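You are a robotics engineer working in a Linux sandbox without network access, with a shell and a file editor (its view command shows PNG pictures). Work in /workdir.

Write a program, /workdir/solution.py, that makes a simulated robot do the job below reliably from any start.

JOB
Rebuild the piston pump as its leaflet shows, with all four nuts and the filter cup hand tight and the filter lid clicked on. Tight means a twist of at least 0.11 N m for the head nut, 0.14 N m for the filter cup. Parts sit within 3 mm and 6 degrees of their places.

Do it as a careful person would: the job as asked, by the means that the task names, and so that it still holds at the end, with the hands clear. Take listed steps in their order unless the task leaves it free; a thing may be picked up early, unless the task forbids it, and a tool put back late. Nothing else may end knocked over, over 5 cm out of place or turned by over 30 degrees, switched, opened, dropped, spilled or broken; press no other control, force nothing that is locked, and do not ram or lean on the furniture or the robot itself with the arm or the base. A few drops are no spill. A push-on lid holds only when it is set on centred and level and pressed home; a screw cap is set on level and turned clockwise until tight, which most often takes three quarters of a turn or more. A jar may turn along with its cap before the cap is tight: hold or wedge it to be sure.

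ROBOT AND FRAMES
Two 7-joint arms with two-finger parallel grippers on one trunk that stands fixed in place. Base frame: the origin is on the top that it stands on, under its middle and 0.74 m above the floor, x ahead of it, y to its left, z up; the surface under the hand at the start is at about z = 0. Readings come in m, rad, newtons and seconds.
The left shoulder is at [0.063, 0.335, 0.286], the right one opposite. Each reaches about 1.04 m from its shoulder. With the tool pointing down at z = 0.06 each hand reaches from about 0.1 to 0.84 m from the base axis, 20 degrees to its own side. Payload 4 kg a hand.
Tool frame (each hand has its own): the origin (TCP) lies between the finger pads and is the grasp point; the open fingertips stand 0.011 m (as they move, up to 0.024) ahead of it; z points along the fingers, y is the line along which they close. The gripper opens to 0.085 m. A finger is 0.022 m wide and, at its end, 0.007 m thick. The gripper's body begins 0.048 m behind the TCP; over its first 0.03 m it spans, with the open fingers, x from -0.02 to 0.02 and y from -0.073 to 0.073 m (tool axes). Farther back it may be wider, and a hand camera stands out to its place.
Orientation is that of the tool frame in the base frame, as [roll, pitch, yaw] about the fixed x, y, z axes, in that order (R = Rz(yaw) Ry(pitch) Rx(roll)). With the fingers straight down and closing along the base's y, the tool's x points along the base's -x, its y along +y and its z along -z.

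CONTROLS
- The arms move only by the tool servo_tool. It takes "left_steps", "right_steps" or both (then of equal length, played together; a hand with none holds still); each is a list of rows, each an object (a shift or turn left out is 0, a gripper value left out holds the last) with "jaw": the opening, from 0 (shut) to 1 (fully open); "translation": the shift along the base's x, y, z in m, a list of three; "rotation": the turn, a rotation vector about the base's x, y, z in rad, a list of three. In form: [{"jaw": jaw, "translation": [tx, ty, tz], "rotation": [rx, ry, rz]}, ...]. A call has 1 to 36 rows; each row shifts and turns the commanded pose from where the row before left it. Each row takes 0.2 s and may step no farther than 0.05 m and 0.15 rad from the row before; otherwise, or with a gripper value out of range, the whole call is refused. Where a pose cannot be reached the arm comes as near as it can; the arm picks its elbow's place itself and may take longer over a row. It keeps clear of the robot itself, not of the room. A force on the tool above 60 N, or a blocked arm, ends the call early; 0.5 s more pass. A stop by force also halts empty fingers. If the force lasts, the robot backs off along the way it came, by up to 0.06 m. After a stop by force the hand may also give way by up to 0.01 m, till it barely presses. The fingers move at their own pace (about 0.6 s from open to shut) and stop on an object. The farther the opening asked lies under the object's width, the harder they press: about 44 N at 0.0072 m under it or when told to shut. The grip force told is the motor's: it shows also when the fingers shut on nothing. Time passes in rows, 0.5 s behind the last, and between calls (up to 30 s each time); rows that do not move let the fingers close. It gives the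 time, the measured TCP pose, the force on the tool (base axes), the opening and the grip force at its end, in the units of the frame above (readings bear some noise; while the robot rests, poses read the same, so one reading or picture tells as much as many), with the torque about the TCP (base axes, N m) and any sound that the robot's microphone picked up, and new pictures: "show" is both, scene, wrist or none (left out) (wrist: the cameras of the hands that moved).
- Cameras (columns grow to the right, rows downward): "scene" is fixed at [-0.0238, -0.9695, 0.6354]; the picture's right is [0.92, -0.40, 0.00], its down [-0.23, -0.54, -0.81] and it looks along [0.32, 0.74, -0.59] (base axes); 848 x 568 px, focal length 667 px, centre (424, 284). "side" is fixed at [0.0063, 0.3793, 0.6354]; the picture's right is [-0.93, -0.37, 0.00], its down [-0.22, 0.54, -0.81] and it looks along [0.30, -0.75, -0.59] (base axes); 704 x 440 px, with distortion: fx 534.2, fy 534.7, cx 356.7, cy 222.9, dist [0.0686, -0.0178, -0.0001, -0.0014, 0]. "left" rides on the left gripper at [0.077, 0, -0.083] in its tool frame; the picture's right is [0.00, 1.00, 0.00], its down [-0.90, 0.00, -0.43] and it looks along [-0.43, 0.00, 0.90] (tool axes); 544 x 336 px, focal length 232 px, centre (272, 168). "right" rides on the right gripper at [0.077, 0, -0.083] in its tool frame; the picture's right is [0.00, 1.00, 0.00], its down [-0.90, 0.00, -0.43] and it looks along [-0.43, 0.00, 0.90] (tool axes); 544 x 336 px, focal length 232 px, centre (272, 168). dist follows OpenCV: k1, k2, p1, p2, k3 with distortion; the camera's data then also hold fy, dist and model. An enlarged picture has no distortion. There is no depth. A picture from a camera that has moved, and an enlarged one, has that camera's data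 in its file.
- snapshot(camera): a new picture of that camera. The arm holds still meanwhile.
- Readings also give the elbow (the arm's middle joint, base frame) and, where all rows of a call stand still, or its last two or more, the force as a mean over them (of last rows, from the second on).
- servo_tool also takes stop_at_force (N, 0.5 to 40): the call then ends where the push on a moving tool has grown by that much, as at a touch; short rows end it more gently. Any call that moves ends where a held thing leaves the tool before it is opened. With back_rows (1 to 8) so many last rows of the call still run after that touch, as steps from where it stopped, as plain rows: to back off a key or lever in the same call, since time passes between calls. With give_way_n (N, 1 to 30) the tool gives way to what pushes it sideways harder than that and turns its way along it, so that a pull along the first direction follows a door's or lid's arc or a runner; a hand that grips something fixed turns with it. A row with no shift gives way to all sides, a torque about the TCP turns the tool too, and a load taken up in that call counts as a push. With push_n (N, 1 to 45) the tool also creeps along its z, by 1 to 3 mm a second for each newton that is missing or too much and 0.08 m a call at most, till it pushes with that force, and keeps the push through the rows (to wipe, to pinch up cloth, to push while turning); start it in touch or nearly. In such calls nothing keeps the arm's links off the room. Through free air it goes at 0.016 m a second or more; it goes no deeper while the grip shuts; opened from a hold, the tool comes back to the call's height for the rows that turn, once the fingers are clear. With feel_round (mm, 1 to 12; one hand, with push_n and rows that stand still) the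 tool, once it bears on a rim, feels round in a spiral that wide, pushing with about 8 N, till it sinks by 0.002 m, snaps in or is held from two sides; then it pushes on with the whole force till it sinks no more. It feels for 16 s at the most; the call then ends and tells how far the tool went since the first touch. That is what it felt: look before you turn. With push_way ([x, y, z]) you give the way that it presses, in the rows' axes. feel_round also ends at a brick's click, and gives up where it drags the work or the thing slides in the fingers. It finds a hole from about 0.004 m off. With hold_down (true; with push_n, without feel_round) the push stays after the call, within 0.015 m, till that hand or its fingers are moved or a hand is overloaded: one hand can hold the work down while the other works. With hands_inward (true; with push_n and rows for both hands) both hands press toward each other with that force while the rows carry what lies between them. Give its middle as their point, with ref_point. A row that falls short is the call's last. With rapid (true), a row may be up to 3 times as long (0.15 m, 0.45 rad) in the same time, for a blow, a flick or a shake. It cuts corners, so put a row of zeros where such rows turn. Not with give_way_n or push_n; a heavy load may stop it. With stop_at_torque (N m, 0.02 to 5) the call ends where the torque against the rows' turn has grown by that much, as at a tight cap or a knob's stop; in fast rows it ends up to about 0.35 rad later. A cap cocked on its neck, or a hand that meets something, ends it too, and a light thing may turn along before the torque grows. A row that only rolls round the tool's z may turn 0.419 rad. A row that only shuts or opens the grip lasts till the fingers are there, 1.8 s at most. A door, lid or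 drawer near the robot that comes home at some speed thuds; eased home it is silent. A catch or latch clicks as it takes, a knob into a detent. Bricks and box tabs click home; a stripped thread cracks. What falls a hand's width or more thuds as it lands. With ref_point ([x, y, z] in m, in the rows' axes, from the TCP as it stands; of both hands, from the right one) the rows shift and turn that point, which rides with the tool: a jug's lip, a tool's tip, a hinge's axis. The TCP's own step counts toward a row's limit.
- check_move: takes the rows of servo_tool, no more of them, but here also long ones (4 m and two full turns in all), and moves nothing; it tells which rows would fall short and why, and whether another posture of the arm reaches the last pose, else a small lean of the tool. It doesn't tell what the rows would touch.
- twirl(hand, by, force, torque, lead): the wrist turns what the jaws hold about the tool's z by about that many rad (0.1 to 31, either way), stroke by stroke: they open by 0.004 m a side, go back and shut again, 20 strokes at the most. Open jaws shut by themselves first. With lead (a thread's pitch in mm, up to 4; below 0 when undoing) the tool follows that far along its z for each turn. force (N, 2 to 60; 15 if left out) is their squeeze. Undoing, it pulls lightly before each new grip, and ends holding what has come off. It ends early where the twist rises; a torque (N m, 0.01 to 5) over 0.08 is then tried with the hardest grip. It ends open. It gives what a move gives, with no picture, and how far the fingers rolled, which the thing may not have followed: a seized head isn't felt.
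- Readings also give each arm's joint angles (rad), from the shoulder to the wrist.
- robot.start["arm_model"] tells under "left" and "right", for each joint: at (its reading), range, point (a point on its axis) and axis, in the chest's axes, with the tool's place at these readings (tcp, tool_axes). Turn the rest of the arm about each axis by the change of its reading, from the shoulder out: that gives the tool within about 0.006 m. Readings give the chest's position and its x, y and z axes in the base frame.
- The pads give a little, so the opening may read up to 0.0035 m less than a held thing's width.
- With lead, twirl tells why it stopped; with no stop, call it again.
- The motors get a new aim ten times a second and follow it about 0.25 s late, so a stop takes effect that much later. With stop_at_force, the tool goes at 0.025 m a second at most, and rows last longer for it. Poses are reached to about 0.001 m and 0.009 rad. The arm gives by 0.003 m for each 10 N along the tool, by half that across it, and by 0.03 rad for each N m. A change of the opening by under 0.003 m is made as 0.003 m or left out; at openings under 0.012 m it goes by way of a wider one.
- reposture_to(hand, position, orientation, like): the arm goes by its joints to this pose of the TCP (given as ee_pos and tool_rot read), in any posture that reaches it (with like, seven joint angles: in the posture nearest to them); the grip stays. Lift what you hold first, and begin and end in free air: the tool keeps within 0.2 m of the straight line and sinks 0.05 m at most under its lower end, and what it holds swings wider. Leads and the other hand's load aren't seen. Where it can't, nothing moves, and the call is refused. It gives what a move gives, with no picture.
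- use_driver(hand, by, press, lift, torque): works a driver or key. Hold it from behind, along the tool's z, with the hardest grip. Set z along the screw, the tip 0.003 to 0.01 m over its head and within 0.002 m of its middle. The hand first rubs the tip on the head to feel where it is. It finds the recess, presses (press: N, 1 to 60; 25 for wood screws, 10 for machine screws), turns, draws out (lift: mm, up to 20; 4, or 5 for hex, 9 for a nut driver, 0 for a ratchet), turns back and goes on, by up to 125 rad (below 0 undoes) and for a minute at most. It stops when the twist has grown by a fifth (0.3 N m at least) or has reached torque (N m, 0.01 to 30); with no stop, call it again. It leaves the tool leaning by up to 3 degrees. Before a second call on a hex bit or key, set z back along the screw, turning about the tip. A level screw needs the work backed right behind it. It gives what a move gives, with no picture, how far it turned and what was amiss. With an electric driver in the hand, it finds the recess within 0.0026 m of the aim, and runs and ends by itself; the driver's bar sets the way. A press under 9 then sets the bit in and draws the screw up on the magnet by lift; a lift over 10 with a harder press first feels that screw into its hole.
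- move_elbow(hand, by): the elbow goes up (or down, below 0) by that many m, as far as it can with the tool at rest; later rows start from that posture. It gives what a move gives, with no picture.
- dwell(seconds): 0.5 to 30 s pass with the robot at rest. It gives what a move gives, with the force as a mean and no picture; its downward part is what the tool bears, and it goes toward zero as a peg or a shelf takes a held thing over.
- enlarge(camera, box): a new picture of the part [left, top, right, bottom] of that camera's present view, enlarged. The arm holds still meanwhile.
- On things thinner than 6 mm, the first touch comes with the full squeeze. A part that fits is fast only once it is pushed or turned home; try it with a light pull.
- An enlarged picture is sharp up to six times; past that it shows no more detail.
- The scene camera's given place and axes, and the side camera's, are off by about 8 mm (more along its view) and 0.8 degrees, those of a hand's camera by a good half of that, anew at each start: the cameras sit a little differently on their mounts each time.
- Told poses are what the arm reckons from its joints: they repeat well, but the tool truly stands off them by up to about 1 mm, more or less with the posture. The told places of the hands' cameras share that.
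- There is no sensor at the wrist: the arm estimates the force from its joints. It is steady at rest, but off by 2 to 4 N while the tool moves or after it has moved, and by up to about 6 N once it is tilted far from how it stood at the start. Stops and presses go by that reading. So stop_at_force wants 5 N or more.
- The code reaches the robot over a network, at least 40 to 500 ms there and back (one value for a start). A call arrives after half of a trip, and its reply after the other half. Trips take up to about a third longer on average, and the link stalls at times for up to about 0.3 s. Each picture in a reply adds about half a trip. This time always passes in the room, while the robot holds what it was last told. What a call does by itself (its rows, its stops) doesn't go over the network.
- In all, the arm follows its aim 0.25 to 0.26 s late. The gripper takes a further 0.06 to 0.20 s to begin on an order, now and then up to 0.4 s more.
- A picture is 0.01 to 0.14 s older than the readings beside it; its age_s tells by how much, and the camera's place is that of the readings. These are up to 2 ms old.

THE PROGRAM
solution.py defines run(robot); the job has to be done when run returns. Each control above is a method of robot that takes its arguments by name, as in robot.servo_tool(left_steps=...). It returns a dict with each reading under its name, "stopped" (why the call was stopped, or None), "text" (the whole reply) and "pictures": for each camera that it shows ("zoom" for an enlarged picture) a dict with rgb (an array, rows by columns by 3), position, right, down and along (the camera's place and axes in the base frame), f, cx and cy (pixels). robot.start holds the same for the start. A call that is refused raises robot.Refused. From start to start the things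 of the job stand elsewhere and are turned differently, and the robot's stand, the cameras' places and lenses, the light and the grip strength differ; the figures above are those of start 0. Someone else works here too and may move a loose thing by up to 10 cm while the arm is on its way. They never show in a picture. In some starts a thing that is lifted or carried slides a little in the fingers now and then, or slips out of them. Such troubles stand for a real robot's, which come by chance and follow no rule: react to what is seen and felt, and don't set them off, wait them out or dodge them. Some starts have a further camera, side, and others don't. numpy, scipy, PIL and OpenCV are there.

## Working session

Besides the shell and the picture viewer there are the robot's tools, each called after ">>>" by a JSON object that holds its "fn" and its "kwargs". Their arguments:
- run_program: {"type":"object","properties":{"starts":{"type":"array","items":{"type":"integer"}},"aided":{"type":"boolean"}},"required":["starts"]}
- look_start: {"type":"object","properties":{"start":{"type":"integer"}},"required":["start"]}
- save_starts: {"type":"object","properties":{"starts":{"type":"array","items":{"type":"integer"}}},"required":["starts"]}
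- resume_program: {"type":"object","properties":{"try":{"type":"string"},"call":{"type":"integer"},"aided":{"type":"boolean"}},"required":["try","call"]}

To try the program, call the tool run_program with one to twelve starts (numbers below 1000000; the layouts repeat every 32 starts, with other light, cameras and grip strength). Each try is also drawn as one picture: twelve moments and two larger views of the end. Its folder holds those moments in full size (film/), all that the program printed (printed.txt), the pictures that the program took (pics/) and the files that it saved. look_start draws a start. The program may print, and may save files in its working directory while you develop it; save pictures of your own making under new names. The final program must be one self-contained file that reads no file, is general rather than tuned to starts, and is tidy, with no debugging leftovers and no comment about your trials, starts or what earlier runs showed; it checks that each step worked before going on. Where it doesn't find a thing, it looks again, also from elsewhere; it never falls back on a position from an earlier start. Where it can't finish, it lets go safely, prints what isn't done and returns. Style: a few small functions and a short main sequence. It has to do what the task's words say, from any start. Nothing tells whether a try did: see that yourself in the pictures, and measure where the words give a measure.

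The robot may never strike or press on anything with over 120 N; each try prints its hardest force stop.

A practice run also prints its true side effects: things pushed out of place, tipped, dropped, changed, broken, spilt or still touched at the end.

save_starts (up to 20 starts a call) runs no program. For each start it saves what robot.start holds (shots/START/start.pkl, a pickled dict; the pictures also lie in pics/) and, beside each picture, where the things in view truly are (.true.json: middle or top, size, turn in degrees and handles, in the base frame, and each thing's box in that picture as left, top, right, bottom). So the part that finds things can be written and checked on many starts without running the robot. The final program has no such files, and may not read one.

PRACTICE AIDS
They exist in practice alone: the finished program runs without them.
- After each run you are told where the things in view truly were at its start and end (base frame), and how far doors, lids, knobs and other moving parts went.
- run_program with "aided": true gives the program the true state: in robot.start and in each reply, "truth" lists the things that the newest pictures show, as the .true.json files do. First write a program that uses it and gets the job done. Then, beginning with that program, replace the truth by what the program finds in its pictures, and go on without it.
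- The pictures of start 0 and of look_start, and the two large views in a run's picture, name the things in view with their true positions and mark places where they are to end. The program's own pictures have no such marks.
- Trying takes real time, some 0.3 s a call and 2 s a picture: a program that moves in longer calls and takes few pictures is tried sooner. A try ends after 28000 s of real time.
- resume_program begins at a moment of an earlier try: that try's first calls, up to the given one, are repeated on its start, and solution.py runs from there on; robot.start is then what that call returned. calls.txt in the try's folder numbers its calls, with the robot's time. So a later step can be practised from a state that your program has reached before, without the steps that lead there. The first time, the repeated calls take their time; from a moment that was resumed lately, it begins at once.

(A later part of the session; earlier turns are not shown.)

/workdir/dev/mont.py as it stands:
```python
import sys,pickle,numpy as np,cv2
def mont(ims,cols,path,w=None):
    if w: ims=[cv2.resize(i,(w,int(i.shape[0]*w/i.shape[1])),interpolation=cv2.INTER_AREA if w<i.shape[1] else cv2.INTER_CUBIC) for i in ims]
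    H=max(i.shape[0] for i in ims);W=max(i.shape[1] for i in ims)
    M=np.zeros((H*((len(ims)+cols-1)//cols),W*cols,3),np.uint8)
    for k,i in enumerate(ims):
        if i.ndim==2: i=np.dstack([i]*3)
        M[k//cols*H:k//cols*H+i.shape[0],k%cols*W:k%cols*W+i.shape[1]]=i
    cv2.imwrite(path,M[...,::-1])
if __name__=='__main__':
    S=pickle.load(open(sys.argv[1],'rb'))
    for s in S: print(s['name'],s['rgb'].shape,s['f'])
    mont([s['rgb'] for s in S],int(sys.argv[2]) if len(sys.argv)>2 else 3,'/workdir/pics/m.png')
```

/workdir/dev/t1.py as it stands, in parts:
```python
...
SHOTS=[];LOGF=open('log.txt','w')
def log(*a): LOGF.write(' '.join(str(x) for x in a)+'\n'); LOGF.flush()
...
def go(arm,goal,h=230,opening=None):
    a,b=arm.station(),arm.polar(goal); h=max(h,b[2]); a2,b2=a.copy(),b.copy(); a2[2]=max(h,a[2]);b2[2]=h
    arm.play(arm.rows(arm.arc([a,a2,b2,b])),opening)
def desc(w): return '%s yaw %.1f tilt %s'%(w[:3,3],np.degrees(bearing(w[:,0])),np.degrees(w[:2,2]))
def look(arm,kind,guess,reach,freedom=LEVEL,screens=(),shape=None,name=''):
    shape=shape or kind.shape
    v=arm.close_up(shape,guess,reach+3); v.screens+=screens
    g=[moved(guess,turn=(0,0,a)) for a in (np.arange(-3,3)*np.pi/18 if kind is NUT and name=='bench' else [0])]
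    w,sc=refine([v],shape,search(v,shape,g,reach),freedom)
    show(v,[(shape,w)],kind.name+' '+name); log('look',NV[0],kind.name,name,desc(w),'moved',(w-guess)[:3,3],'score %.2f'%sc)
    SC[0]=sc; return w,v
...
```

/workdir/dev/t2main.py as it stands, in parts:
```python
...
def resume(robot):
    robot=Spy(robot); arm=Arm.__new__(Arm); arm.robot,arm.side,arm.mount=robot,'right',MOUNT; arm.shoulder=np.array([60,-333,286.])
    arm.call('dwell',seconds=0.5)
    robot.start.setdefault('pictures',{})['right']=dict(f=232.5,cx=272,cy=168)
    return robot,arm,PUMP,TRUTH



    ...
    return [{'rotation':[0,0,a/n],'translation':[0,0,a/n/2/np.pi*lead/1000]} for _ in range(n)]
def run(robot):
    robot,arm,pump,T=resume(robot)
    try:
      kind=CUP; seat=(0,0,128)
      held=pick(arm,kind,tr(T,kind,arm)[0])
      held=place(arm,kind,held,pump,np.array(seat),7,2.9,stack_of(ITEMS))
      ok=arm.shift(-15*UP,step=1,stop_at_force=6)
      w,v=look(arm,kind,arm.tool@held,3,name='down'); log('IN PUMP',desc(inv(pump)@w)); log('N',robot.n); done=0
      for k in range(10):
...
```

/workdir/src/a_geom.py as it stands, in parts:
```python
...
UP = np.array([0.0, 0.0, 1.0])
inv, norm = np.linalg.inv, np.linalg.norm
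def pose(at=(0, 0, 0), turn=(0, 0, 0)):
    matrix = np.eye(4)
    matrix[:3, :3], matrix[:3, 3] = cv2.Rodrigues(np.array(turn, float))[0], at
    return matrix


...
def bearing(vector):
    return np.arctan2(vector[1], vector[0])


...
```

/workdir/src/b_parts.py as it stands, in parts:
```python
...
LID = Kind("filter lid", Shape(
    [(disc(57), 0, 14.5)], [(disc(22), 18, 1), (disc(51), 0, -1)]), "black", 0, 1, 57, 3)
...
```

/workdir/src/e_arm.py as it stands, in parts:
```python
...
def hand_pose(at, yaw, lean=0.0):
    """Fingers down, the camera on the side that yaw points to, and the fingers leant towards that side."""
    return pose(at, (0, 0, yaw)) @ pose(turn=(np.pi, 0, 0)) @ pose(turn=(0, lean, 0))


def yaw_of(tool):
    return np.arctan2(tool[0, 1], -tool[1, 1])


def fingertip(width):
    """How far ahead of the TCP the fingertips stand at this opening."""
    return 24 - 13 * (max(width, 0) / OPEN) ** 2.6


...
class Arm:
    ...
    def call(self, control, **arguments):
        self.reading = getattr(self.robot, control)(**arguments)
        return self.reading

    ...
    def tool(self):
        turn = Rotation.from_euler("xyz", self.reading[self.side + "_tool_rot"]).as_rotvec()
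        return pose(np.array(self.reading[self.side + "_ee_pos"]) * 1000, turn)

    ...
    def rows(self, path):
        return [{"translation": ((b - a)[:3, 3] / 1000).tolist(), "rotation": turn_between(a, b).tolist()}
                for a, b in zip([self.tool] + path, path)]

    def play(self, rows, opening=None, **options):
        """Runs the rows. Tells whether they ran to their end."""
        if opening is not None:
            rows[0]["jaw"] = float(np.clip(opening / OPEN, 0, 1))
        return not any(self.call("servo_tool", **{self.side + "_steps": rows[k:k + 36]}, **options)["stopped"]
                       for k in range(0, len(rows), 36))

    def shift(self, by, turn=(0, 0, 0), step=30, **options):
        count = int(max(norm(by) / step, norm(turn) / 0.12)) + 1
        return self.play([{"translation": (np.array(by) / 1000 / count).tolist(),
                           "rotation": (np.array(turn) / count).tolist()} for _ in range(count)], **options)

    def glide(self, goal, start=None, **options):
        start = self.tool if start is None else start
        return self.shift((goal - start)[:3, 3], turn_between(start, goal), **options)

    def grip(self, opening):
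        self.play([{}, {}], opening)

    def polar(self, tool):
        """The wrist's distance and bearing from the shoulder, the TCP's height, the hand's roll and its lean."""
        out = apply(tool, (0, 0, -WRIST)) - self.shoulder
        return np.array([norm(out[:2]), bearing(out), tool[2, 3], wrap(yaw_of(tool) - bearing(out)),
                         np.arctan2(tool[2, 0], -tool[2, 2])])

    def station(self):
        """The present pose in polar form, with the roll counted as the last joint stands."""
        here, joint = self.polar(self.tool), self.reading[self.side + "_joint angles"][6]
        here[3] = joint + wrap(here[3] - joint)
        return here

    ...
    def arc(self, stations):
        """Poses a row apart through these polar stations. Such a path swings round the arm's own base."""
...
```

```bash
cd /workdir; cat runs/019_start15/log.txt | sed -E "s/ q \[[^]]*\] el \[[^]]*\]//; s/\(' nut'[^)]*\), //; s/; the commanded pose.*got//" | cut -c1-260 | grep -v -E "^  (held|err)|servo_tool [0-9]+ \{\}.*\[\]$|^look"; python - <<'E'
import sys,glob; sys.path.insert(0,'dev')
from mont import *
F=sorted(glob.glob('runs/019_start15/v*.jpg')); ims=[cv2.imread(f)[...,::-1] for f in F]
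mont(ims,5,'pics/m.png',380)
E
```

```text
  #1 420.8 dwell 0 {'seconds': 0.5} [ 349.4 -135.4  197.1] F [-0.4, 1.3, -3.3] M [-0.09, -0.27, -0.1] w 0.0224 0.0 []
  #5 428.3 servo_tool 6 {'stop_at_force': 8} [ 462.5 -102.7   34.1] F [-0.9, 1.9, -2.0] M [-0.29, -0.38, -0.07] w 0.0624 0.1 []
pump [ 331.49 -105.82    0.46] yaw -90.2 tilt [0. 0.] [0.66 0.11 0.46] 0.48976265679416137
  seat z for tool 162.66106907833668 entry 169.66106907833668
  #15 446.0 servo_tool 16 {'stop_at_force': 6} [ 331.  -105.2  167.5] F [0.9, 1.3, -1.1] M [0.04, -0.08, -0.01] w 0.0496 32.6 ["stopped in row 13 (right hand): the force on the tool changed by as much as was asked"]
IN PUMP [  0.05   0.88 133.  ] yaw -176.3 tilt [-0.37 -0.3 ]
N 16
  #17 452.2 servo_tool 22 {'stop_at_torque': 0.3} [ 330.8 -104.4  166.2] F [0.1, -0.2, 0.6] M [0.11, -0.13, -0.07] w 0.0496 31.9 []
done 4.804234785040611 [('head', -90.0, [0.331, -0.105, 0.12]), (' cup', 178.0, [0.331, -0.105, 0.147])]
IN PUMP [ -0.33   1.06 131.74] yaw -153.5 tilt [-0.23 -0.42]
  #21 466.6 servo_tool 24 {'stop_at_torque': 0.3} [ 331.  -104.6  164.1] F [-0.8, 0.9, 1.2] M [-0.26, -0.32, 0.08] w 0.0493 25.5 []
done 10.001794308803445 [('head', -90.0, [0.331, -0.105, 0.12]), (' cup', -120.0, [0.331, -0.105, 0.146])]
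IN PUMP [ -0.08   1.21 130.17] yaw -153.3 tilt [-0.18 -0.65]
  #25 481.4 servo_tool 24 {'stop_at_torque': 0.3} [ 330.9 -104.6  162.3] F [-1.2, -0.1, 4.6] M [-0.08, -0.16, 0.03] w 0.0496 32.2 []
done 15.205817144263857 [('head', -90.0, [0.331, -0.105, 0.12]), (' cup', -58.0, [0.331, -0.105, 0.144])]
IN PUMP [ -0.42   1.25 125.92] yaw -154.7 tilt [ 0.16 -0.3 ]
  #29 494.3 servo_tool 24 {'stop_at_torque': 0.3} [ 330.2 -104.7  159.9] F [-0.7, 1.6, 1.0] M [-0.17, -0.27, -0.23] w 0.0493 30.2 ['stopped in row 19 (right hand): the torque grew by the amount asked; the commanded pose is now the measured one']
done 18.89616733348436 [('head', -90.0, [0.331, -0.105, 0.12]), (' cup', 104.0, [0.331, -0.105, 0.143])]
N 31
   tool 95.5 Mz 0.32 w 49.6 [('head', -90.0, [0.331, -0.105, 0.12]), (' cup', 102.0, [0.331, -0.105, 0.143])]
   tool 92.5 Mz 0.20 w 49.6 [('head', -90.0, [0.331, -0.105, 0.12]), (' cup', 99.0, [0.331, -0.105, 0.143])]
   tool 89.7 Mz 0.12 w 49.6 [('head', -90.0, [0.331, -0.105, 0.12]), (' cup', 96.0, [0.331, -0.105, 0.143])]
   tool 86.9 Mz 0.17 w 49.6 [('head', -90.0, [0.331, -0.105, 0.12]), (' cup', 94.0, [0.331, -0.105, 0.143])]
   tool 84.3 Mz 0.50 w 49.3 [('head', -90.0, [0.331, -0.105, 0.12]), (' cup', 94.0, [0.331, -0.105, 0.143])]
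   tool 81.7 Mz 0.58 w 49.3 [('head', -90.0, [0.331, -0.105, 0.12]), (' cup', 94.0, [0.331, -0.105, 0.143])]
   tool 79.3 Mz 1.01 w 49.3 [('head', -90.0, [0.331, -0.105, 0.12]), (' cup', 94.0, [0.331, -0.105, 0.143])]
   tool 76.1 Mz 0.85 w 49.6 [('head', -90.0, [0.331, -0.105, 0.12]), (' cup', 93.0, [0.331, -0.105, 0.143])]
   tool 73.2 Mz 0.72 w 49.9 [('head', -90.0, [0.331, -0.105, 0.12]), (' cup', 93.0, [0.331, -0.105, 0.143])]
   tool 70.4 Mz 0.67 w 49.9 [('head', -90.0, [0.331, -0.105, 0.12]), (' cup', 93.0, [0.331, -0.105, 0.143])]
   tool 67.2 Mz 0.70 w 49.9 [('head', -90.0, [0.331, -0.105, 0.12]), (' cup', 93.0, [0.331, -0.105, 0.143])]
   tool 64.3 Mz 0.53 w 49.6 [('head', -90.0, [0.331, -0.105, 0.12]), (' cup', 93.0, [0.331, -0.105, 0.143])]
   tool 61.4 Mz 0.67 w 49.3 [('head', -90.0, [0.331, -0.105, 0.12]), (' cup', 93.0, [0.331, -0.105, 0.143])]
   tool 59.1 Mz 0.73 w 49.3 [('head', -90.0, [0.331, -0.105, 0.12]), (' cup', 93.0, [0.331, -0.105, 0.143])]
   tool 56.7 Mz 1.09 w 49.3 [('head', -90.0, [0.331, -0.105, 0.12]), (' cup', 93.0, [0.331, -0.105, 0.143])]
   tool 53.3 Mz 0.80 w 49.6 [('head', -90.0, [0.331, -0.105, 0.12]), (' cup', 93.0, [0.331, -0.105, 0.143])]
N 49
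  #53 526.9 servo_tool 6 {'stop_at_force': 8} [ 490.9 -420.    35.8] F [-0.3, -0.1, -1.6] M [0.02, -0.4, -0.04] w 0.0536 0.1 []
pump [ 331.76 -105.59   -0.01] yaw -90.4 tilt [0. 0.] [ 0.93  0.35 -0.01] 0.7068356736861134
  seat z for tool 174.15094854678026 entry 194.15094854678026
N 64
  #65 545.3 servo_tool 22 {'stop_at_force': 7} [ 331.5 -105.2  181.1] F [0.8, 1.7, -1.1] M [-0.21, -0.04, -0.01] w 0.0403 26.0 ["stopped in row 16 (right hand): the force on the tool changed by as much as was asked"]
IN PUMP [ -0.58   1.48 144.68] yaw -78.9 tilt [-1.61  0.04]
IN PUMP [ -1.98   0.58 142.11] yaw -77.3 tilt [-1.61 -0.  ]
  #73 555.5 servo_tool 6 {'stop_at_force': 8} [ 399.3 -379.3   23.1] F [1.3, 0.5, -2.7] M [0.06, -0.07, 0.12] w 0.0696 0.2 []
pump [ 331.53 -106.07    0.35] yaw -90.5 tilt [0. 0.] [ 0.7  -0.14  0.35] 0.6511478915572203
  seat z for tool 175.0326759818716 entry 187.0326759818716
N 79
  #80 567.4 servo_tool 17 {'stop_at_force': 7} [ 331.6 -105.1  181.4] F [1.4, 1.4, 0.4] M [-0.19, 0.08, 0.24] w 0.056 32.1 ["stopped in row 10 (right hand): the force on the tool changed by as much as was asked"]
IN PUMP [  0.13   1.5  159.02] yaw -76.6 tilt [-0.32 -0.61]
  #82 568.9 servo_tool 3 {'stop_at_force': 35} [ 331.7 -105.   181.4] F [1.1, 1.5, 2.4] M [-0.19, 0.12, 0.24] w 0.056 32.1 []
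IN PUMP [  0.08   1.57 158.86] yaw -77.0 tilt [-0.33 -0.6 ]
  #84 570.5 servo_tool 3 {'stop_at_force': 35} [ 331.8 -104.9  181.3] F [0.4, 0.8, 7.0] M [-0.21, 0.23, 0.26] w 0.056 32.1 []
IN PUMP [ -0.24   1.48 158.71] yaw -78.8 tilt [-0.35 -0.59]
  #86 572.0 servo_tool 3 {'stop_at_force': 35} [ 331.9 -104.8  181.2] F [0.1, 0.3, 9.2] M [-0.18, 0.29, 0.27] w 0.056 32.5 []
IN PUMP [ -0.27   1.6  158.66] yaw -79.2 tilt [-0.35 -0.59]
  #88 573.5 servo_tool 3 {'stop_at_force': 35} [ 332.  -104.7  181.1] F [0.2, 1.2, 13.7] M [-0.23, 0.39, 0.26] w 0.056 31.7 []
IN PUMP [ -0.52   2.04 158.56] yaw -79.3 tilt [-0.35 -0.59]
  #90 575.0 servo_tool 3 {'stop_at_force': 35} [ 332.  -104.6  181.1] F [0.1, 0.9, 15.7] M [-0.24, 0.47, 0.25] w 0.056 32.2 []
IN PUMP [ -0.54   2.15 158.48] yaw -79.7 tilt [-0.36 -0.59]
  #92 576.5 servo_tool 3 {'stop_at_force': 35} [ 332.  -104.4  180.8] F [-0.3, 0.1, 18.8] M [-0.24, 0.51, 0.24] w 0.056 32.1 []
IN PUMP [ -0.41   2.01 157.92] yaw -81.3 tilt [-0.37 -0.58]
  #94 578.1 servo_tool 3 {'stop_at_force': 35} [ 332.2 -104.3  180.7] F [-0.6, -0.2, 19.1] M [-0.21, 0.48, 0.24] w 0.056 32.4 []
IN PUMP [ -0.55   2.15 157.85] yaw -82.4 tilt [-0.38 -0.57]
  #96 579.6 servo_tool 3 {'stop_at_force': 35} [ 332.5 -104.4  178.7] F [1.1, -1.0, 18.3] M [-0.23, 0.39, 0.12] w 0.0563 32.6 []
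IN PUMP [ -1.09   2.78 157.48] yaw -83.5 tilt [-0.39 -0.56]
IN PUMP [ -1.43   3.24 156.7 ] yaw -83.8 tilt [-0.4  -0.56]
```

View /workdir/pics/m.png

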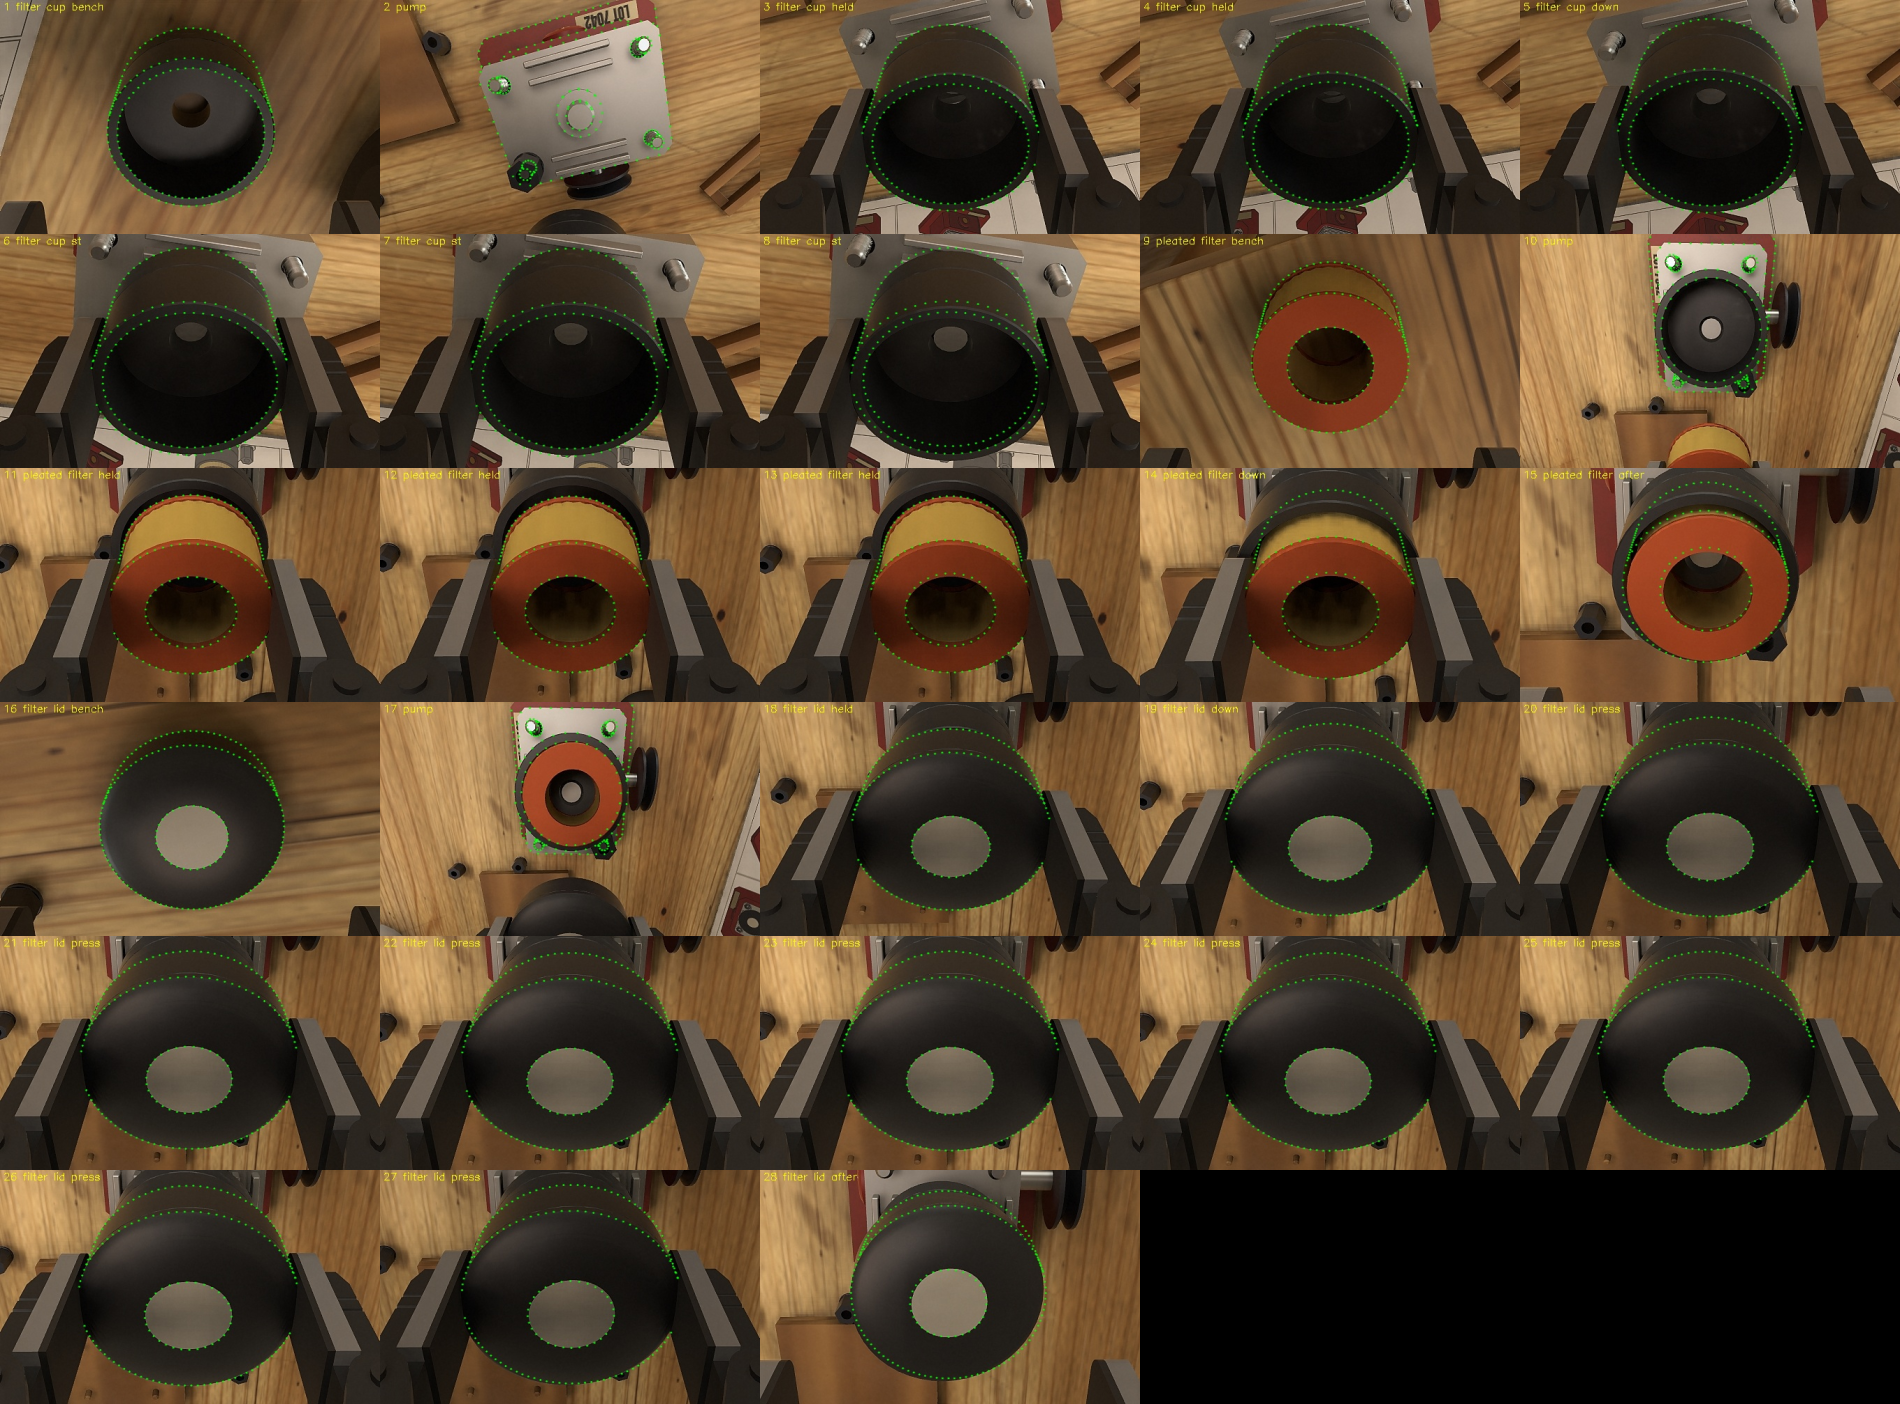

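```bash
cd /workdir; grep -n "" runs/019_start15/calls.txt | sed -n '289,292p'; python - <<'E'
s=open('dev/t2main.py').read()
s=s[:s.index('def run(')]+'''
def tz(arm):
    T=arm.robot.r.enlarge(camera='right',box=[136,100,408,268])['truth']
    return [(t['name'][-4:],t['tilt'],t['centre'],t['foot_top_z']) for t in T if t['name'] in('filter lid','filter cup','pleated filter')]
def run(robot):
    robot,arm,pump,T=resume(robot); log(tz(arm))
    try:
      arm.grip(0)
      for n in (10,20,28,36,44):
          arm.play([{}]*15,push_n=n); log(tz(arm))
          if 'click' in arm.reading['text']: break
      arm.grip(66); arm.shift(50*UP); log(tz(arm))
      w,v=look(arm,LID,pump@pose((0,0,153)),4,name='after'); log('IN PUMP',desc(inv(pump)@w))
      arm.shift((0,-90,-60))
      w,v=look(arm,LID,w,20,name='after'); log('IN PUMP',desc(inv(pump)@w))
    finally: pickle.dump(SHOTS,open('shots.pkl','wb'))
'''
open('dev/t2main.py','w').write(s)
E
cat src/a_geom.py src/b_parts.py src/c_fit.py src/e_arm.py dev/t1.py dev/state15.py dev/t2main.py > solution.py; grep -n "enlarge\|servo" runs/019_start15/calls.txt | tail -24
```

```text
289:289 538.0 s enlarge
290:290 539.2 s servo_tool
291:291 539.3 s enlarge
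292:292 540.3 s servo_tool
307:307 563.2 s enlarge
308:308 564.5 s servo_tool
309:309 564.6 s enlarge
310:310 567.4 s servo_tool
311:311 567.5 s enlarge
312:312 568.9 s servo_tool
313:313 569.1 s enlarge
314:314 570.5 s servo_tool
315:315 570.6 s enlarge
316:316 572.0 s servo_tool
317:317 572.1 s enlarge
318:318 573.5 s servo_tool
319:319 573.6 s enlarge
320:320 575.0 s servo_tool
321:321 575.1 s enlarge
322:322 576.5 s servo_tool
323:323 576.7 s enlarge
324:324 578.1 s servo_tool
325:325 578.2 s enlarge
326:326 579.6 s servo_tool
327:327 579.7 s enlarge
328:328 581.6 s servo_tool
329:329 582.8 s servo_tool
330:330 583.0 s enlarge
```

View /workdir/runs/019_start15/film.png

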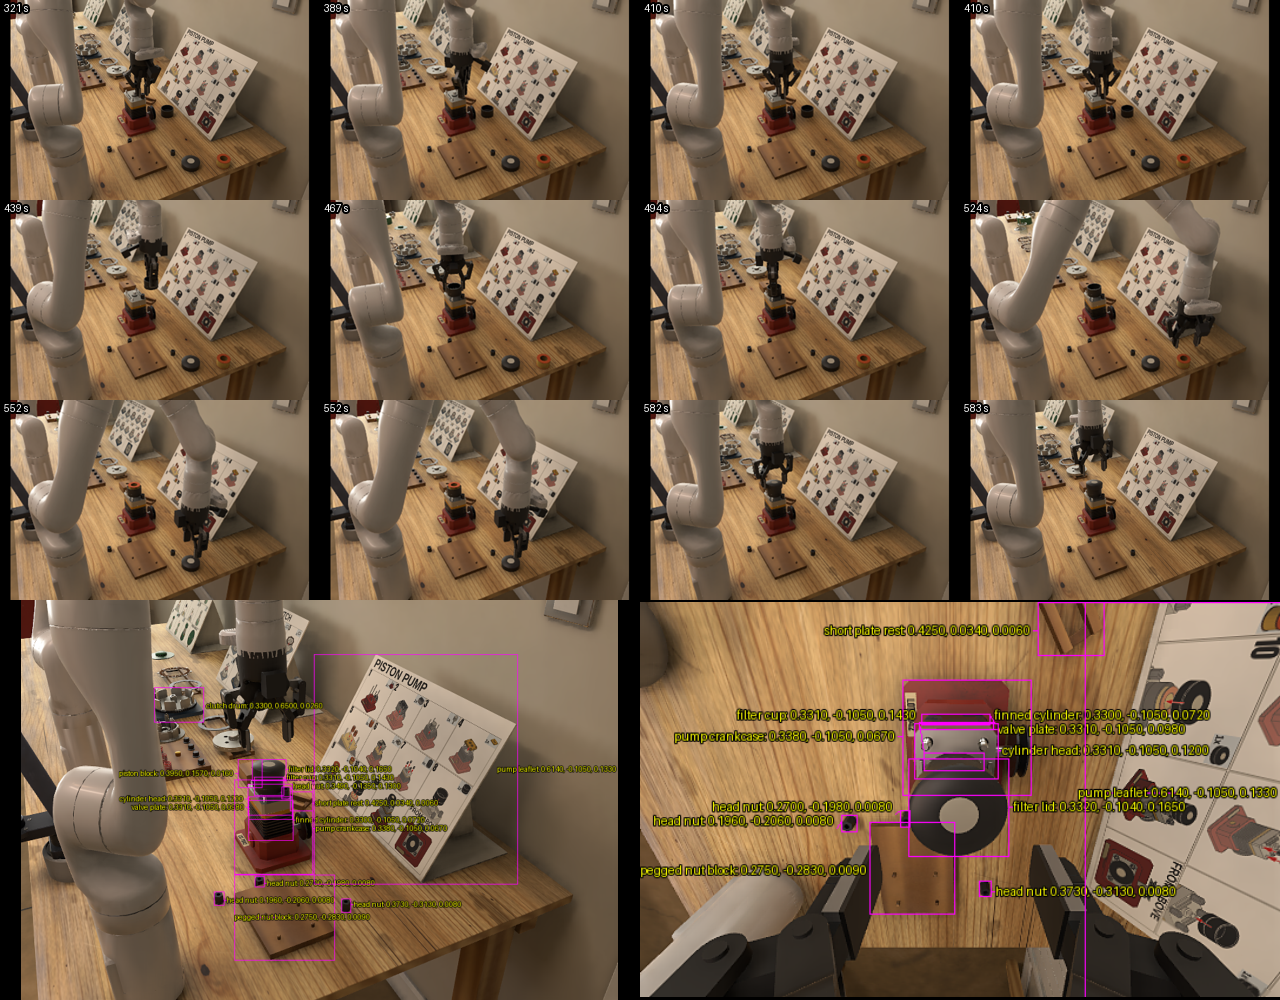

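>>> {"fn": "resume_program", "kwargs": {"try": "019_start15", "call": 311, "aided": true}}

```text
start 15: the program ran to its end; ended at 595 s after 19 calls; force stops 0; side effects: none; picture: runs/020_start15/film.png
truly, at the start (base frame, m): finned cylinder middle [0.219, 0.023, 0.022], turned -171.0 degrees; piston middle [0.219, 0.119, 0.033], turned 96.0 degrees; valve plate middle [0.425, 0.034, 0.016], turned -56.0 degrees; disc valve middle [0.488, -0.254, 0.008], turned -159.0 degrees; disc valve middle [0.314, -0.404, 0.008], turned -40.0 degrees; cylinder head middle [0.184, -0.106, 0.018], turned -101.0 degrees; pleated filter middle [0.49, -0.42, 0.013], turned -7.0 degrees; head nut middle [0.196, -0.206, 0.008], turned 55.0 degrees; head nut middle [0.27, -0.198, 0.008], turned -97.0 degrees; head nut middle [0.48, -0.359, 0.008], turned 68.0 degrees; head nut middle [0.373, -0.313, 0.008], turned 53.0 degrees; filter cup middle [0.463, -0.102, 0.015], turned -140.0 degrees; filter lid middle [0.399, -0.379, 0.009], turned 94.0 degrees; pump leaflet middle [0.614, -0.105, 0.133], turned -90.0 degrees; pump crankcase middle [0.338, -0.105, 0.067], turned -90.0 degrees; short plate rest middle [0.425, 0.034, 0.006], turned -56.0 degrees
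truly, at the end (base frame, m): finned cylinder middle [0.33, -0.105, 0.072], turned -90.0 degrees; valve plate middle [0.331, -0.105, 0.098], turned -90.0 degrees; cylinder head middle [0.331, -0.105, 0.12], turned -90.0 degrees; pleated filter middle [0.331, -0.105, 0.152], turned -164.0 degrees; head nut middle [0.196, -0.206, 0.008], turned 55.0 degrees; head nut middle [0.27, -0.198, 0.008], turned -97.0 degrees; head nut middle [0.349, -0.135, 0.13], turned 26.0 degrees; head nut middle [0.373, -0.313, 0.008], turned 53.0 degrees; filter cup middle [0.331, -0.105, 0.143], turned 93.0 degrees; filter lid middle [0.331, -0.105, 0.163], turned -168.0 degrees; pump crankcase middle [0.338, -0.105, 0.067], turned -90.0 degrees; pegged nut block middle [0.275, -0.283, 0.009], turned -89.0 degrees; short plate rest middle [0.425, 0.034, 0.006], turned -56.0 degrees; pump leaflet middle [0.614, -0.105, 0.133], turned -90.0 degrees; piston block middle [0.395, 0.157, 0.016], turned -90.0 degrees; clutch drum middle [0.33, 0.65, 0.026], turned -90.0 degrees
```

```bash
cd /workdir; cat runs/020_start15/log.txt | sed -E "s/ q \[[^]]*\] el \[[^]]*\]//; s/; the commanded pose.*got//" | cut -c1-420; python - <<'E'
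import sys,glob; sys.path.insert(0,'dev')
from mont import *
F=sorted(glob.glob('runs/020_start15/v*.jpg')); ims=[cv2.imread(f)[...,::-1] for f in F]
mont(ims,2,'pics/m.png')
E
```

```text
  #1 568.7 dwell 0 {'seconds': 0.5} [ 331.6 -104.9  181.8] F [1.4, 1.4, 0.4] M [-0.17, 0.07, 0.24] w 0.056 32.2 []
[('lter', 0, [0.331, -0.104, 0.152], [0.139, 0.165]), (' cup', 0, [0.331, -0.105, 0.143], [0.128, 0.158]), (' lid', 1, [0.331, -0.105, 0.168], [0.158, 0.177])]
  #2 569.9 servo_tool 2 {} [ 331.6 -104.9  181.8] F [1.3, 1.7, 0.4] M [-0.18, 0.06, 0.24] w 0.056 32.0 []
  #3 573.6 servo_tool 15 {'push_n': 10} [ 332.  -104.6  181.5] F [-0.1, 0.0, 10.8] M [-0.17, 0.35, 0.21] w 0.056 32.4 []
[('lter', 0, [0.331, -0.104, 0.152], [0.139, 0.165]), (' cup', 0, [0.331, -0.105, 0.143], [0.128, 0.158]), (' lid', 0, [0.332, -0.104, 0.167], [0.158, 0.177])]
  #4 577.4 servo_tool 15 {'push_n': 20} [ 332.4 -104.6  180.4] F [-1.8, -0.4, 20.0] M [-0.17, 0.31, 0.14] w 0.056 32.3 []
[('lter', 0, [0.331, -0.104, 0.152], [0.139, 0.165]), (' cup', 0, [0.331, -0.105, 0.143], [0.128, 0.158]), (' lid', 1, [0.332, -0.104, 0.167], [0.157, 0.176])]
  #5 581.2 servo_tool 15 {'push_n': 28} [ 331.1 -104.5  168.4] F [-5.0, -3.2, 26.3] M [-0.15, 0.09, 0.01] w 0.056 32.6 ['heard: snap']
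[('lter', 0, [0.331, -0.105, 0.152], [0.139, 0.165]), (' cup', 0, [0.331, -0.105, 0.143], [0.128, 0.158]), (' lid', 0, [0.331, -0.105, 0.162], [0.152, 0.171])]
  #6 585.0 servo_tool 15 {'push_n': 36} [ 331.2 -103.2  141.6] F [-6.0, 0.0, 32.6] M [-0.23, 0.25, 0.07] w 0.0563 30.9 []
[('lter', 0, [0.331, -0.105, 0.152], [0.139, 0.165]), (' cup', 0, [0.331, -0.105, 0.143], [0.128, 0.158]), (' lid', 0, [0.331, -0.105, 0.162], [0.153, 0.171])]
  #7 588.8 servo_tool 15 {'push_n': 44} [ 331.2 -103.2  141.3] F [-6.9, -2.5, 44.5] M [-0.35, 0.34, 0.08] w 0.0563 30.8 []
[('lter', 0, [0.331, -0.105, 0.152], [0.139, 0.165]), (' cup', 0, [0.331, -0.105, 0.143], [0.128, 0.158]), (' lid', 0, [0.331, -0.105, 0.162], [0.153, 0.171])]
  #8 591.3 servo_tool 2 {} [ 331.  -103.   143.2] F [1.4, 1.9, -1.1] M [-0.12, 0.01, 0.09] w 0.0664 0.0 ['heard: pop']
  #9 592.3 servo_tool 2 {} [ 331.9 -105.   171.3] F [0.4, 3.1, -2.4] M [-0.42, -0.17, 0.07] w 0.0664 0.1 []
[('lter', 0, [0.331, -0.105, 0.152], [0.139, 0.165]), (' cup', 0, [0.331, -0.105, 0.143], [0.128, 0.158]), (' lid', 0, [0.331, -0.105, 0.163], [0.154, 0.172])]
look 1 filter lid after [ 331.59 -106.06  154.07] yaw -89.6 tilt [0. 0.] moved [ 0.76 -0.13  1.07] score 0.74
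IN PUMP [  0.13   0.76 154.07] yaw 0.4 tilt [0. 0.]
  #11 594.4 servo_tool 4 {} [ 331.3 -195.   111.4] F [-0.3, 1.8, -0.8] M [-0.25, -0.27, 0.0] w 0.0664 0.2 []
look 2 filter lid after [ 331.64 -106.25  154.05] yaw -89.2 tilt [0. 0.] moved [ 0.05 -0.18 -0.02] score 0.95
IN PUMP [  0.31   0.81 154.05] yaw 0.9 tilt [0. 0.]
```

View /workdir/pics/m.png

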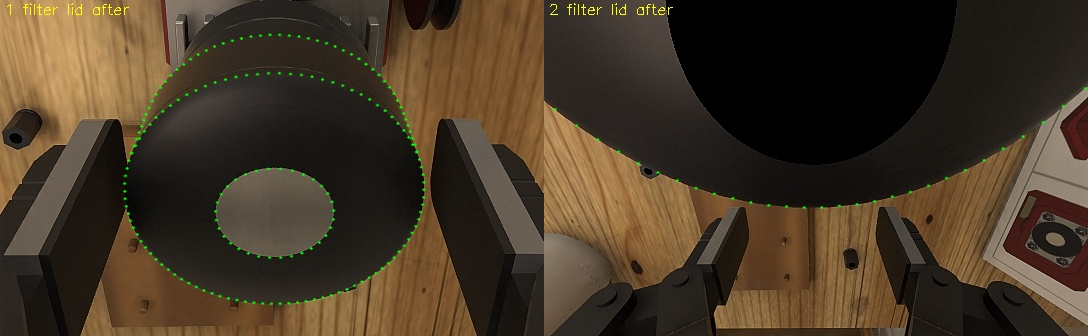

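```bash
cd /workdir; python - <<'E'
s=open('dev/t2main.py').read()
s=s[:s.index('def run(')]+'''
def run(robot):
    robot,arm,pump,T=resume(robot); log(tz(arm))
    try:
      arm.grip(66); log(tz(arm)); arm.shift(30*UP); arm.grip(0); log(tz(arm))
      w,v=look(arm,LID,pump@pose((0,0,158)),4,name='after'); log('IN PUMP',desc(inv(pump)@w))
      arm.shift(-30*UP,step=1.6,stop_at_force=34); log(tz(arm)); log(arm.reading.keys())
      arm.call('dwell',seconds=0.5); log(tz(arm))
      arm.shift(50*UP,step=10,opening=40); log(tz(arm))
      w,v=look(arm,LID,pump@pose((0,0,153)),4,name='after'); log('IN PUMP',desc(inv(pump)@w))
      arm.grip(66); arm.glide(hand_pose(w[:3,3]+(3+fingertip(57))*UP,yaw_of(arm.tool)),v.tool,step=10); arm.grip(50)
      for k in range(8): arm.shift(1.2*UP); log(tz(arm))
    finally: pickle.dump(SHOTS,open('shots.pkl','wb'))
'''
open('dev/t2main.py','w').write(s)
E
cat src/a_geom.py src/b_parts.py src/c_fit.py src/e_arm.py dev/t1.py dev/state15.py dev/t2main.py > solution.py
```

```text
(no output)
```

>>> {"fn": "resume_program", "kwargs": {"try": "019_start15", "call": 311, "aided": true}}

```text
start 15: the program ran to its end; ended at 596 s after 34 calls; force stops 0; side effects: pump lid is still touched; picture: runs/021_start15/film.png
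truly, at the start (base frame, m): finned cylinder middle [0.219, 0.023, 0.022], turned -171.0 degrees; piston middle [0.219, 0.119, 0.033], turned 96.0 degrees; valve plate middle [0.425, 0.034, 0.016], turned -56.0 degrees; disc valve middle [0.488, -0.254, 0.008], turned -159.0 degrees; disc valve middle [0.314, -0.404, 0.008], turned -40.0 degrees; cylinder head middle [0.184, -0.106, 0.018], turned -101.0 degrees; pleated filter middle [0.49, -0.42, 0.013], turned -7.0 degrees; head nut middle [0.196, -0.206, 0.008], turned 55.0 degrees; head nut middle [0.27, -0.198, 0.008], turned -97.0 degrees; head nut middle [0.48, -0.359, 0.008], turned 68.0 degrees; head nut middle [0.373, -0.313, 0.008], turned 53.0 degrees; filter cup middle [0.463, -0.102, 0.015], turned -140.0 degrees; filter lid middle [0.399, -0.379, 0.009], turned 94.0 degrees; pump leaflet middle [0.614, -0.105, 0.133], turned -90.0 degrees; pump crankcase middle [0.338, -0.105, 0.067], turned -90.0 degrees; short plate rest middle [0.425, 0.034, 0.006], turned -56.0 degrees
truly, at the end (base frame, m): finned cylinder middle [0.33, -0.105, 0.072], turned -90.0 degrees; valve plate middle [0.331, -0.105, 0.098], turned -90.0 degrees; cylinder head middle [0.331, -0.105, 0.12], turned -90.0 degrees; head nut middle [0.196, -0.206, 0.008], turned 55.0 degrees; head nut middle [0.27, -0.198, 0.008], turned -97.0 degrees; head nut middle [0.349, -0.135, 0.13], turned 26.0 degrees; head nut middle [0.373, -0.313, 0.008], turned 53.0 degrees; filter cup middle [0.331, -0.105, 0.143], turned 93.0 degrees; filter lid middle [0.331, -0.104, 0.171], turned -169.0 degrees; pump crankcase middle [0.338, -0.105, 0.067], turned -90.0 degrees; short plate rest middle [0.425, 0.034, 0.006], turned -56.0 degrees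; pegged nut block middle [0.275, -0.283, 0.009], turned -89.0 degrees; pump leaflet middle [0.614, -0.105, 0.133], turned -90.0 degrees; piston block middle [0.395, 0.157, 0.016], turned -90.0 degrees; clutch drum middle [0.33, 0.65, 0.026], turned -90.0 degrees; spring bolt middle [0.298, 0.254, 0.018], turned -90.0 degrees
```

```bash
cd /workdir; cat runs/021_start15/log.txt | sed -E "s/ q \[[^]]*\] el \[[^]]*\]//; s/; the commanded pose.*got//; s/\(' cup'[^)]*\), //" | cut -c1-520
```

```text
  #1 568.7 dwell 0 {'seconds': 0.5} [ 331.5 -105.   181.6] F [1.2, 1.6, 0.4] M [-0.19, 0.04, 0.24] w 0.056 32.5 []
[(' lid', 1, [0.331, -0.105, 0.168], [0.158, 0.177])]
  #2 570.1 servo_tool 2 {} [ 331.5 -105.   181.5] F [1.3, 1.7, -0.2] M [-0.18, 0.03, 0.23] w 0.0659 0.1 []
[(' lid', 0, [0.331, -0.105, 0.163], [0.154, 0.172])]
  #3 571.3 servo_tool 2 {} [ 331.6 -105.2  212. ] F [0.9, 0.4, -2.4] M [-0.15, -0.07, -0.09] w 0.0664 0.0 []
  #4 573.0 servo_tool 2 {} [ 331.7 -105.2  211.6] F [0.7, 0.8, -2.8] M [-0.19, -0.07, -0.16] w 0.0 23.8 []
[(' lid', 0, [0.331, -0.105, 0.163], [0.154, 0.172])]
look 1 filter lid after [ 331.72 -105.45  155.02] yaw -89.6 tilt [0. 0.] moved [ 0.89  0.48 -2.98] score 0.41
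IN PUMP [ -0.48   0.89 155.02] yaw 0.5 tilt [0. 0.]
  #6 577.9 servo_tool 19 {'stop_at_force': 34} [ 331.7 -105.   194.5] F [-4.5, -2.4, 27.4] M [-0.55, 0.05, 0.05] w 0.0 22.8 ['heard: snap']
[(' lid', 0, [0.331, -0.105, 0.162], [0.152, 0.171])]
dict_keys(['stopped', 'text', 'clock', 'left_ee_pos', 'left_tool_rot', 'left_wrist_force', 'left_moment', 'left_gripper_width', 'left_grasp_force', 'left_joint angles', 'left_elbow', 'right_ee_pos', 'right_tool_rot', 'right_wrist_force', 'right_moment', 'right_gripper_width', 'right_grasp_force', 'right_joint angles', 'right_elbow', "right joints allow a turn about the tool's z of", 'chest position', 'chest axes', 'heard', 'truth', 'pictures'])
  #7 579.2 dwell 0 {'seconds': 0.5} [ 331.8 -105.   194.5] F [-4.5, -2.3, 27.4] M [-0.57, 0.05, 0.06] w 0.0 23.4 []
[(' lid', 0, [0.331, -0.105, 0.162], [0.152, 0.171])]
  #8 581.2 servo_tool 6 {} [ 331.  -105.2  230.9] F [0.3, 0.6, -2.4] M [0.04, -0.25, 0.03] w 0.04 0.0 []
[(' lid', 0, [0.331, -0.105, 0.162], [0.153, 0.171])]
look 2 filter lid after [ 331.72 -105.79  152.98] yaw -89.9 tilt [0. 0.] moved [ 0.89  0.14 -0.02] score 0.80
IN PUMP [ -0.15   0.89 152.98] yaw 0.1 tilt [0. 0.]
  #10 583.1 servo_tool 2 {} [ 331.1 -105.2  230.5] F [0.1, 0.5, -2.2] M [0.04, -0.28, 0.03] w 0.0659 0.0 []
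  #11 585.0 servo_tool 6 {} [ 331.6 -105.3  175.7] F [1.0, 0.2, 1.1] M [0.02, -0.02, 0.14] w 0.0659 0.0 []
  #12 586.9 servo_tool 2 {} [ 331.  -105.1  175.9] F [-0.3, 2.0, 1.4] M [-0.18, -0.21, 0.07] w 0.056 19.9 []
  #13 587.7 servo_tool 1 {} [ 331.  -105.1  175.9] F [-0.1, 2.4, -1.1] M [-0.19, -0.26, 0.07] w 0.056 20.0 []
[(' lid', 0, [0.331, -0.105, 0.162], [0.153, 0.171])]
  #14 588.7 servo_tool 1 {} [ 331.  -105.1  175.9] F [0.3, 2.7, -4.6] M [-0.17, -0.26, 0.07] w 0.056 19.4 []
[(' lid', 0, [0.331, -0.105, 0.162], [0.153, 0.171])]
  #15 589.7 servo_tool 1 {} [ 331.  -105.1  176. ] F [0.7, 2.9, -7.9] M [-0.18, -0.23, 0.07] w 0.056 19.6 []
[(' lid', 0, [0.331, -0.105, 0.162], [0.153, 0.171])]
  #16 590.7 servo_tool 1 {} [ 331.  -105.1  176. ] F [0.7, 2.8, -11.2] M [-0.15, -0.24, 0.07] w 0.056 19.9 []
[(' lid', 0, [0.331, -0.105, 0.162], [0.153, 0.171])]
  #17 591.7 servo_tool 1 {} [ 331.  -105.1  176. ] F [1.3, 3.4, -17.4] M [-0.12, -0.29, 0.07] w 0.056 19.1 []
[(' lid', 0, [0.331, -0.105, 0.162], [0.153, 0.171])]
  #18 593.5 servo_tool 1 {} [ 330.9 -105.9  181.6] F [1.7, 0.1, -1.2] M [0.07, 0.04, -0.02] w 0.056 19.5 ['heard: pop']
[(' lid', 0, [0.331, -0.105, 0.167], [0.158, 0.176])]
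  #19 595.2 servo_tool 1 {} [ 331.1 -104.8  183.9] F [0.9, 0.7, -1.0] M [0.01, -0.08, -0.01] w 0.056 19.4 []
[(' lid', 0, [0.331, -0.104, 0.169], [0.16, 0.178])]
  #20 596.2 servo_tool 1 {} [ 331.3 -104.9  185.8] F [-0.7, 1.4, -1.9] M [-0.08, -0.26, -0.04] w 0.056 19.2 []
[(' lid', 0, [0.331, -0.104, 0.171], [0.162, 0.18])]
```

```bash
cd /workdir; cat > dev/t4main.py <<'E'
SURVEY = [(300, -1.66, 0), (300, -0.79, 0), (394, -0.70, 0.15), (363, -0.09, 0.25), (300, 0.09, 0),
          (363, 0.49, 0.25), (345, 0.87, 0.45), (389, 1.31, 0.3), (300, 0.96, 0), (270, 1.75, 0)]
def run(robot):
    arm,left=Arm(robot,'right'),Arm(robot,'left'); S=[]; TT={}
    a=left.polar(left.tool); b=a.copy(); b[0]-=40; b[2]=390; c=np.array([400,0.9,400,a[3],0]); left.play(left.rows(left.arc([a,b,c])))
    def shot(box,name):
        r=robot.enlarge(camera='right',box=box); S.append(dict(r['pictures']['zoom'],truth=r['truth'],name=name,width=arm.width)); log(name,arm.tool[:3,3],arm.reading['right_joint angles'],[k for k in arm.reading if 'reach' in k or 'short' in k],arm.reading['clock'])
    a=arm.station(); b=a.copy(); b[0]-=30; b[2]=390; arm.play(arm.rows(arm.arc([a,b])))
    for r,way,lean in SURVEY:
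        arm.play(arm.rows(arm.arc([arm.station(),np.array([r,way,400,0,lean])]))); shot([136,32,408,200],'survey')
    t=[t for s in S for t in s['truth'] if t['name']=='pump crankcase'][0]
    pump=pose((t['centre'][0]*1e3-8,t['centre'][1]*1e3,0),(0,0,-np.pi/2)); az=bearing(pump[:3,3]-arm.shoulder)
    for roll,z in ((2.0,250),(0,190),(-2.0,250)):
        go(arm,hand_pose(pump[:3,3]+z*UP,az+roll),250); shot([136,52,408,220],'mount')
    pickle.dump(dict(shots=S,shoulder=arm.shoulder),open('shots.pkl','wb'))
E
cat src/a_geom.py src/b_parts.py src/c_fit.py src/e_arm.py dev/t1.py dev/t4main.py > solution.py
```

```text
(no output)
```

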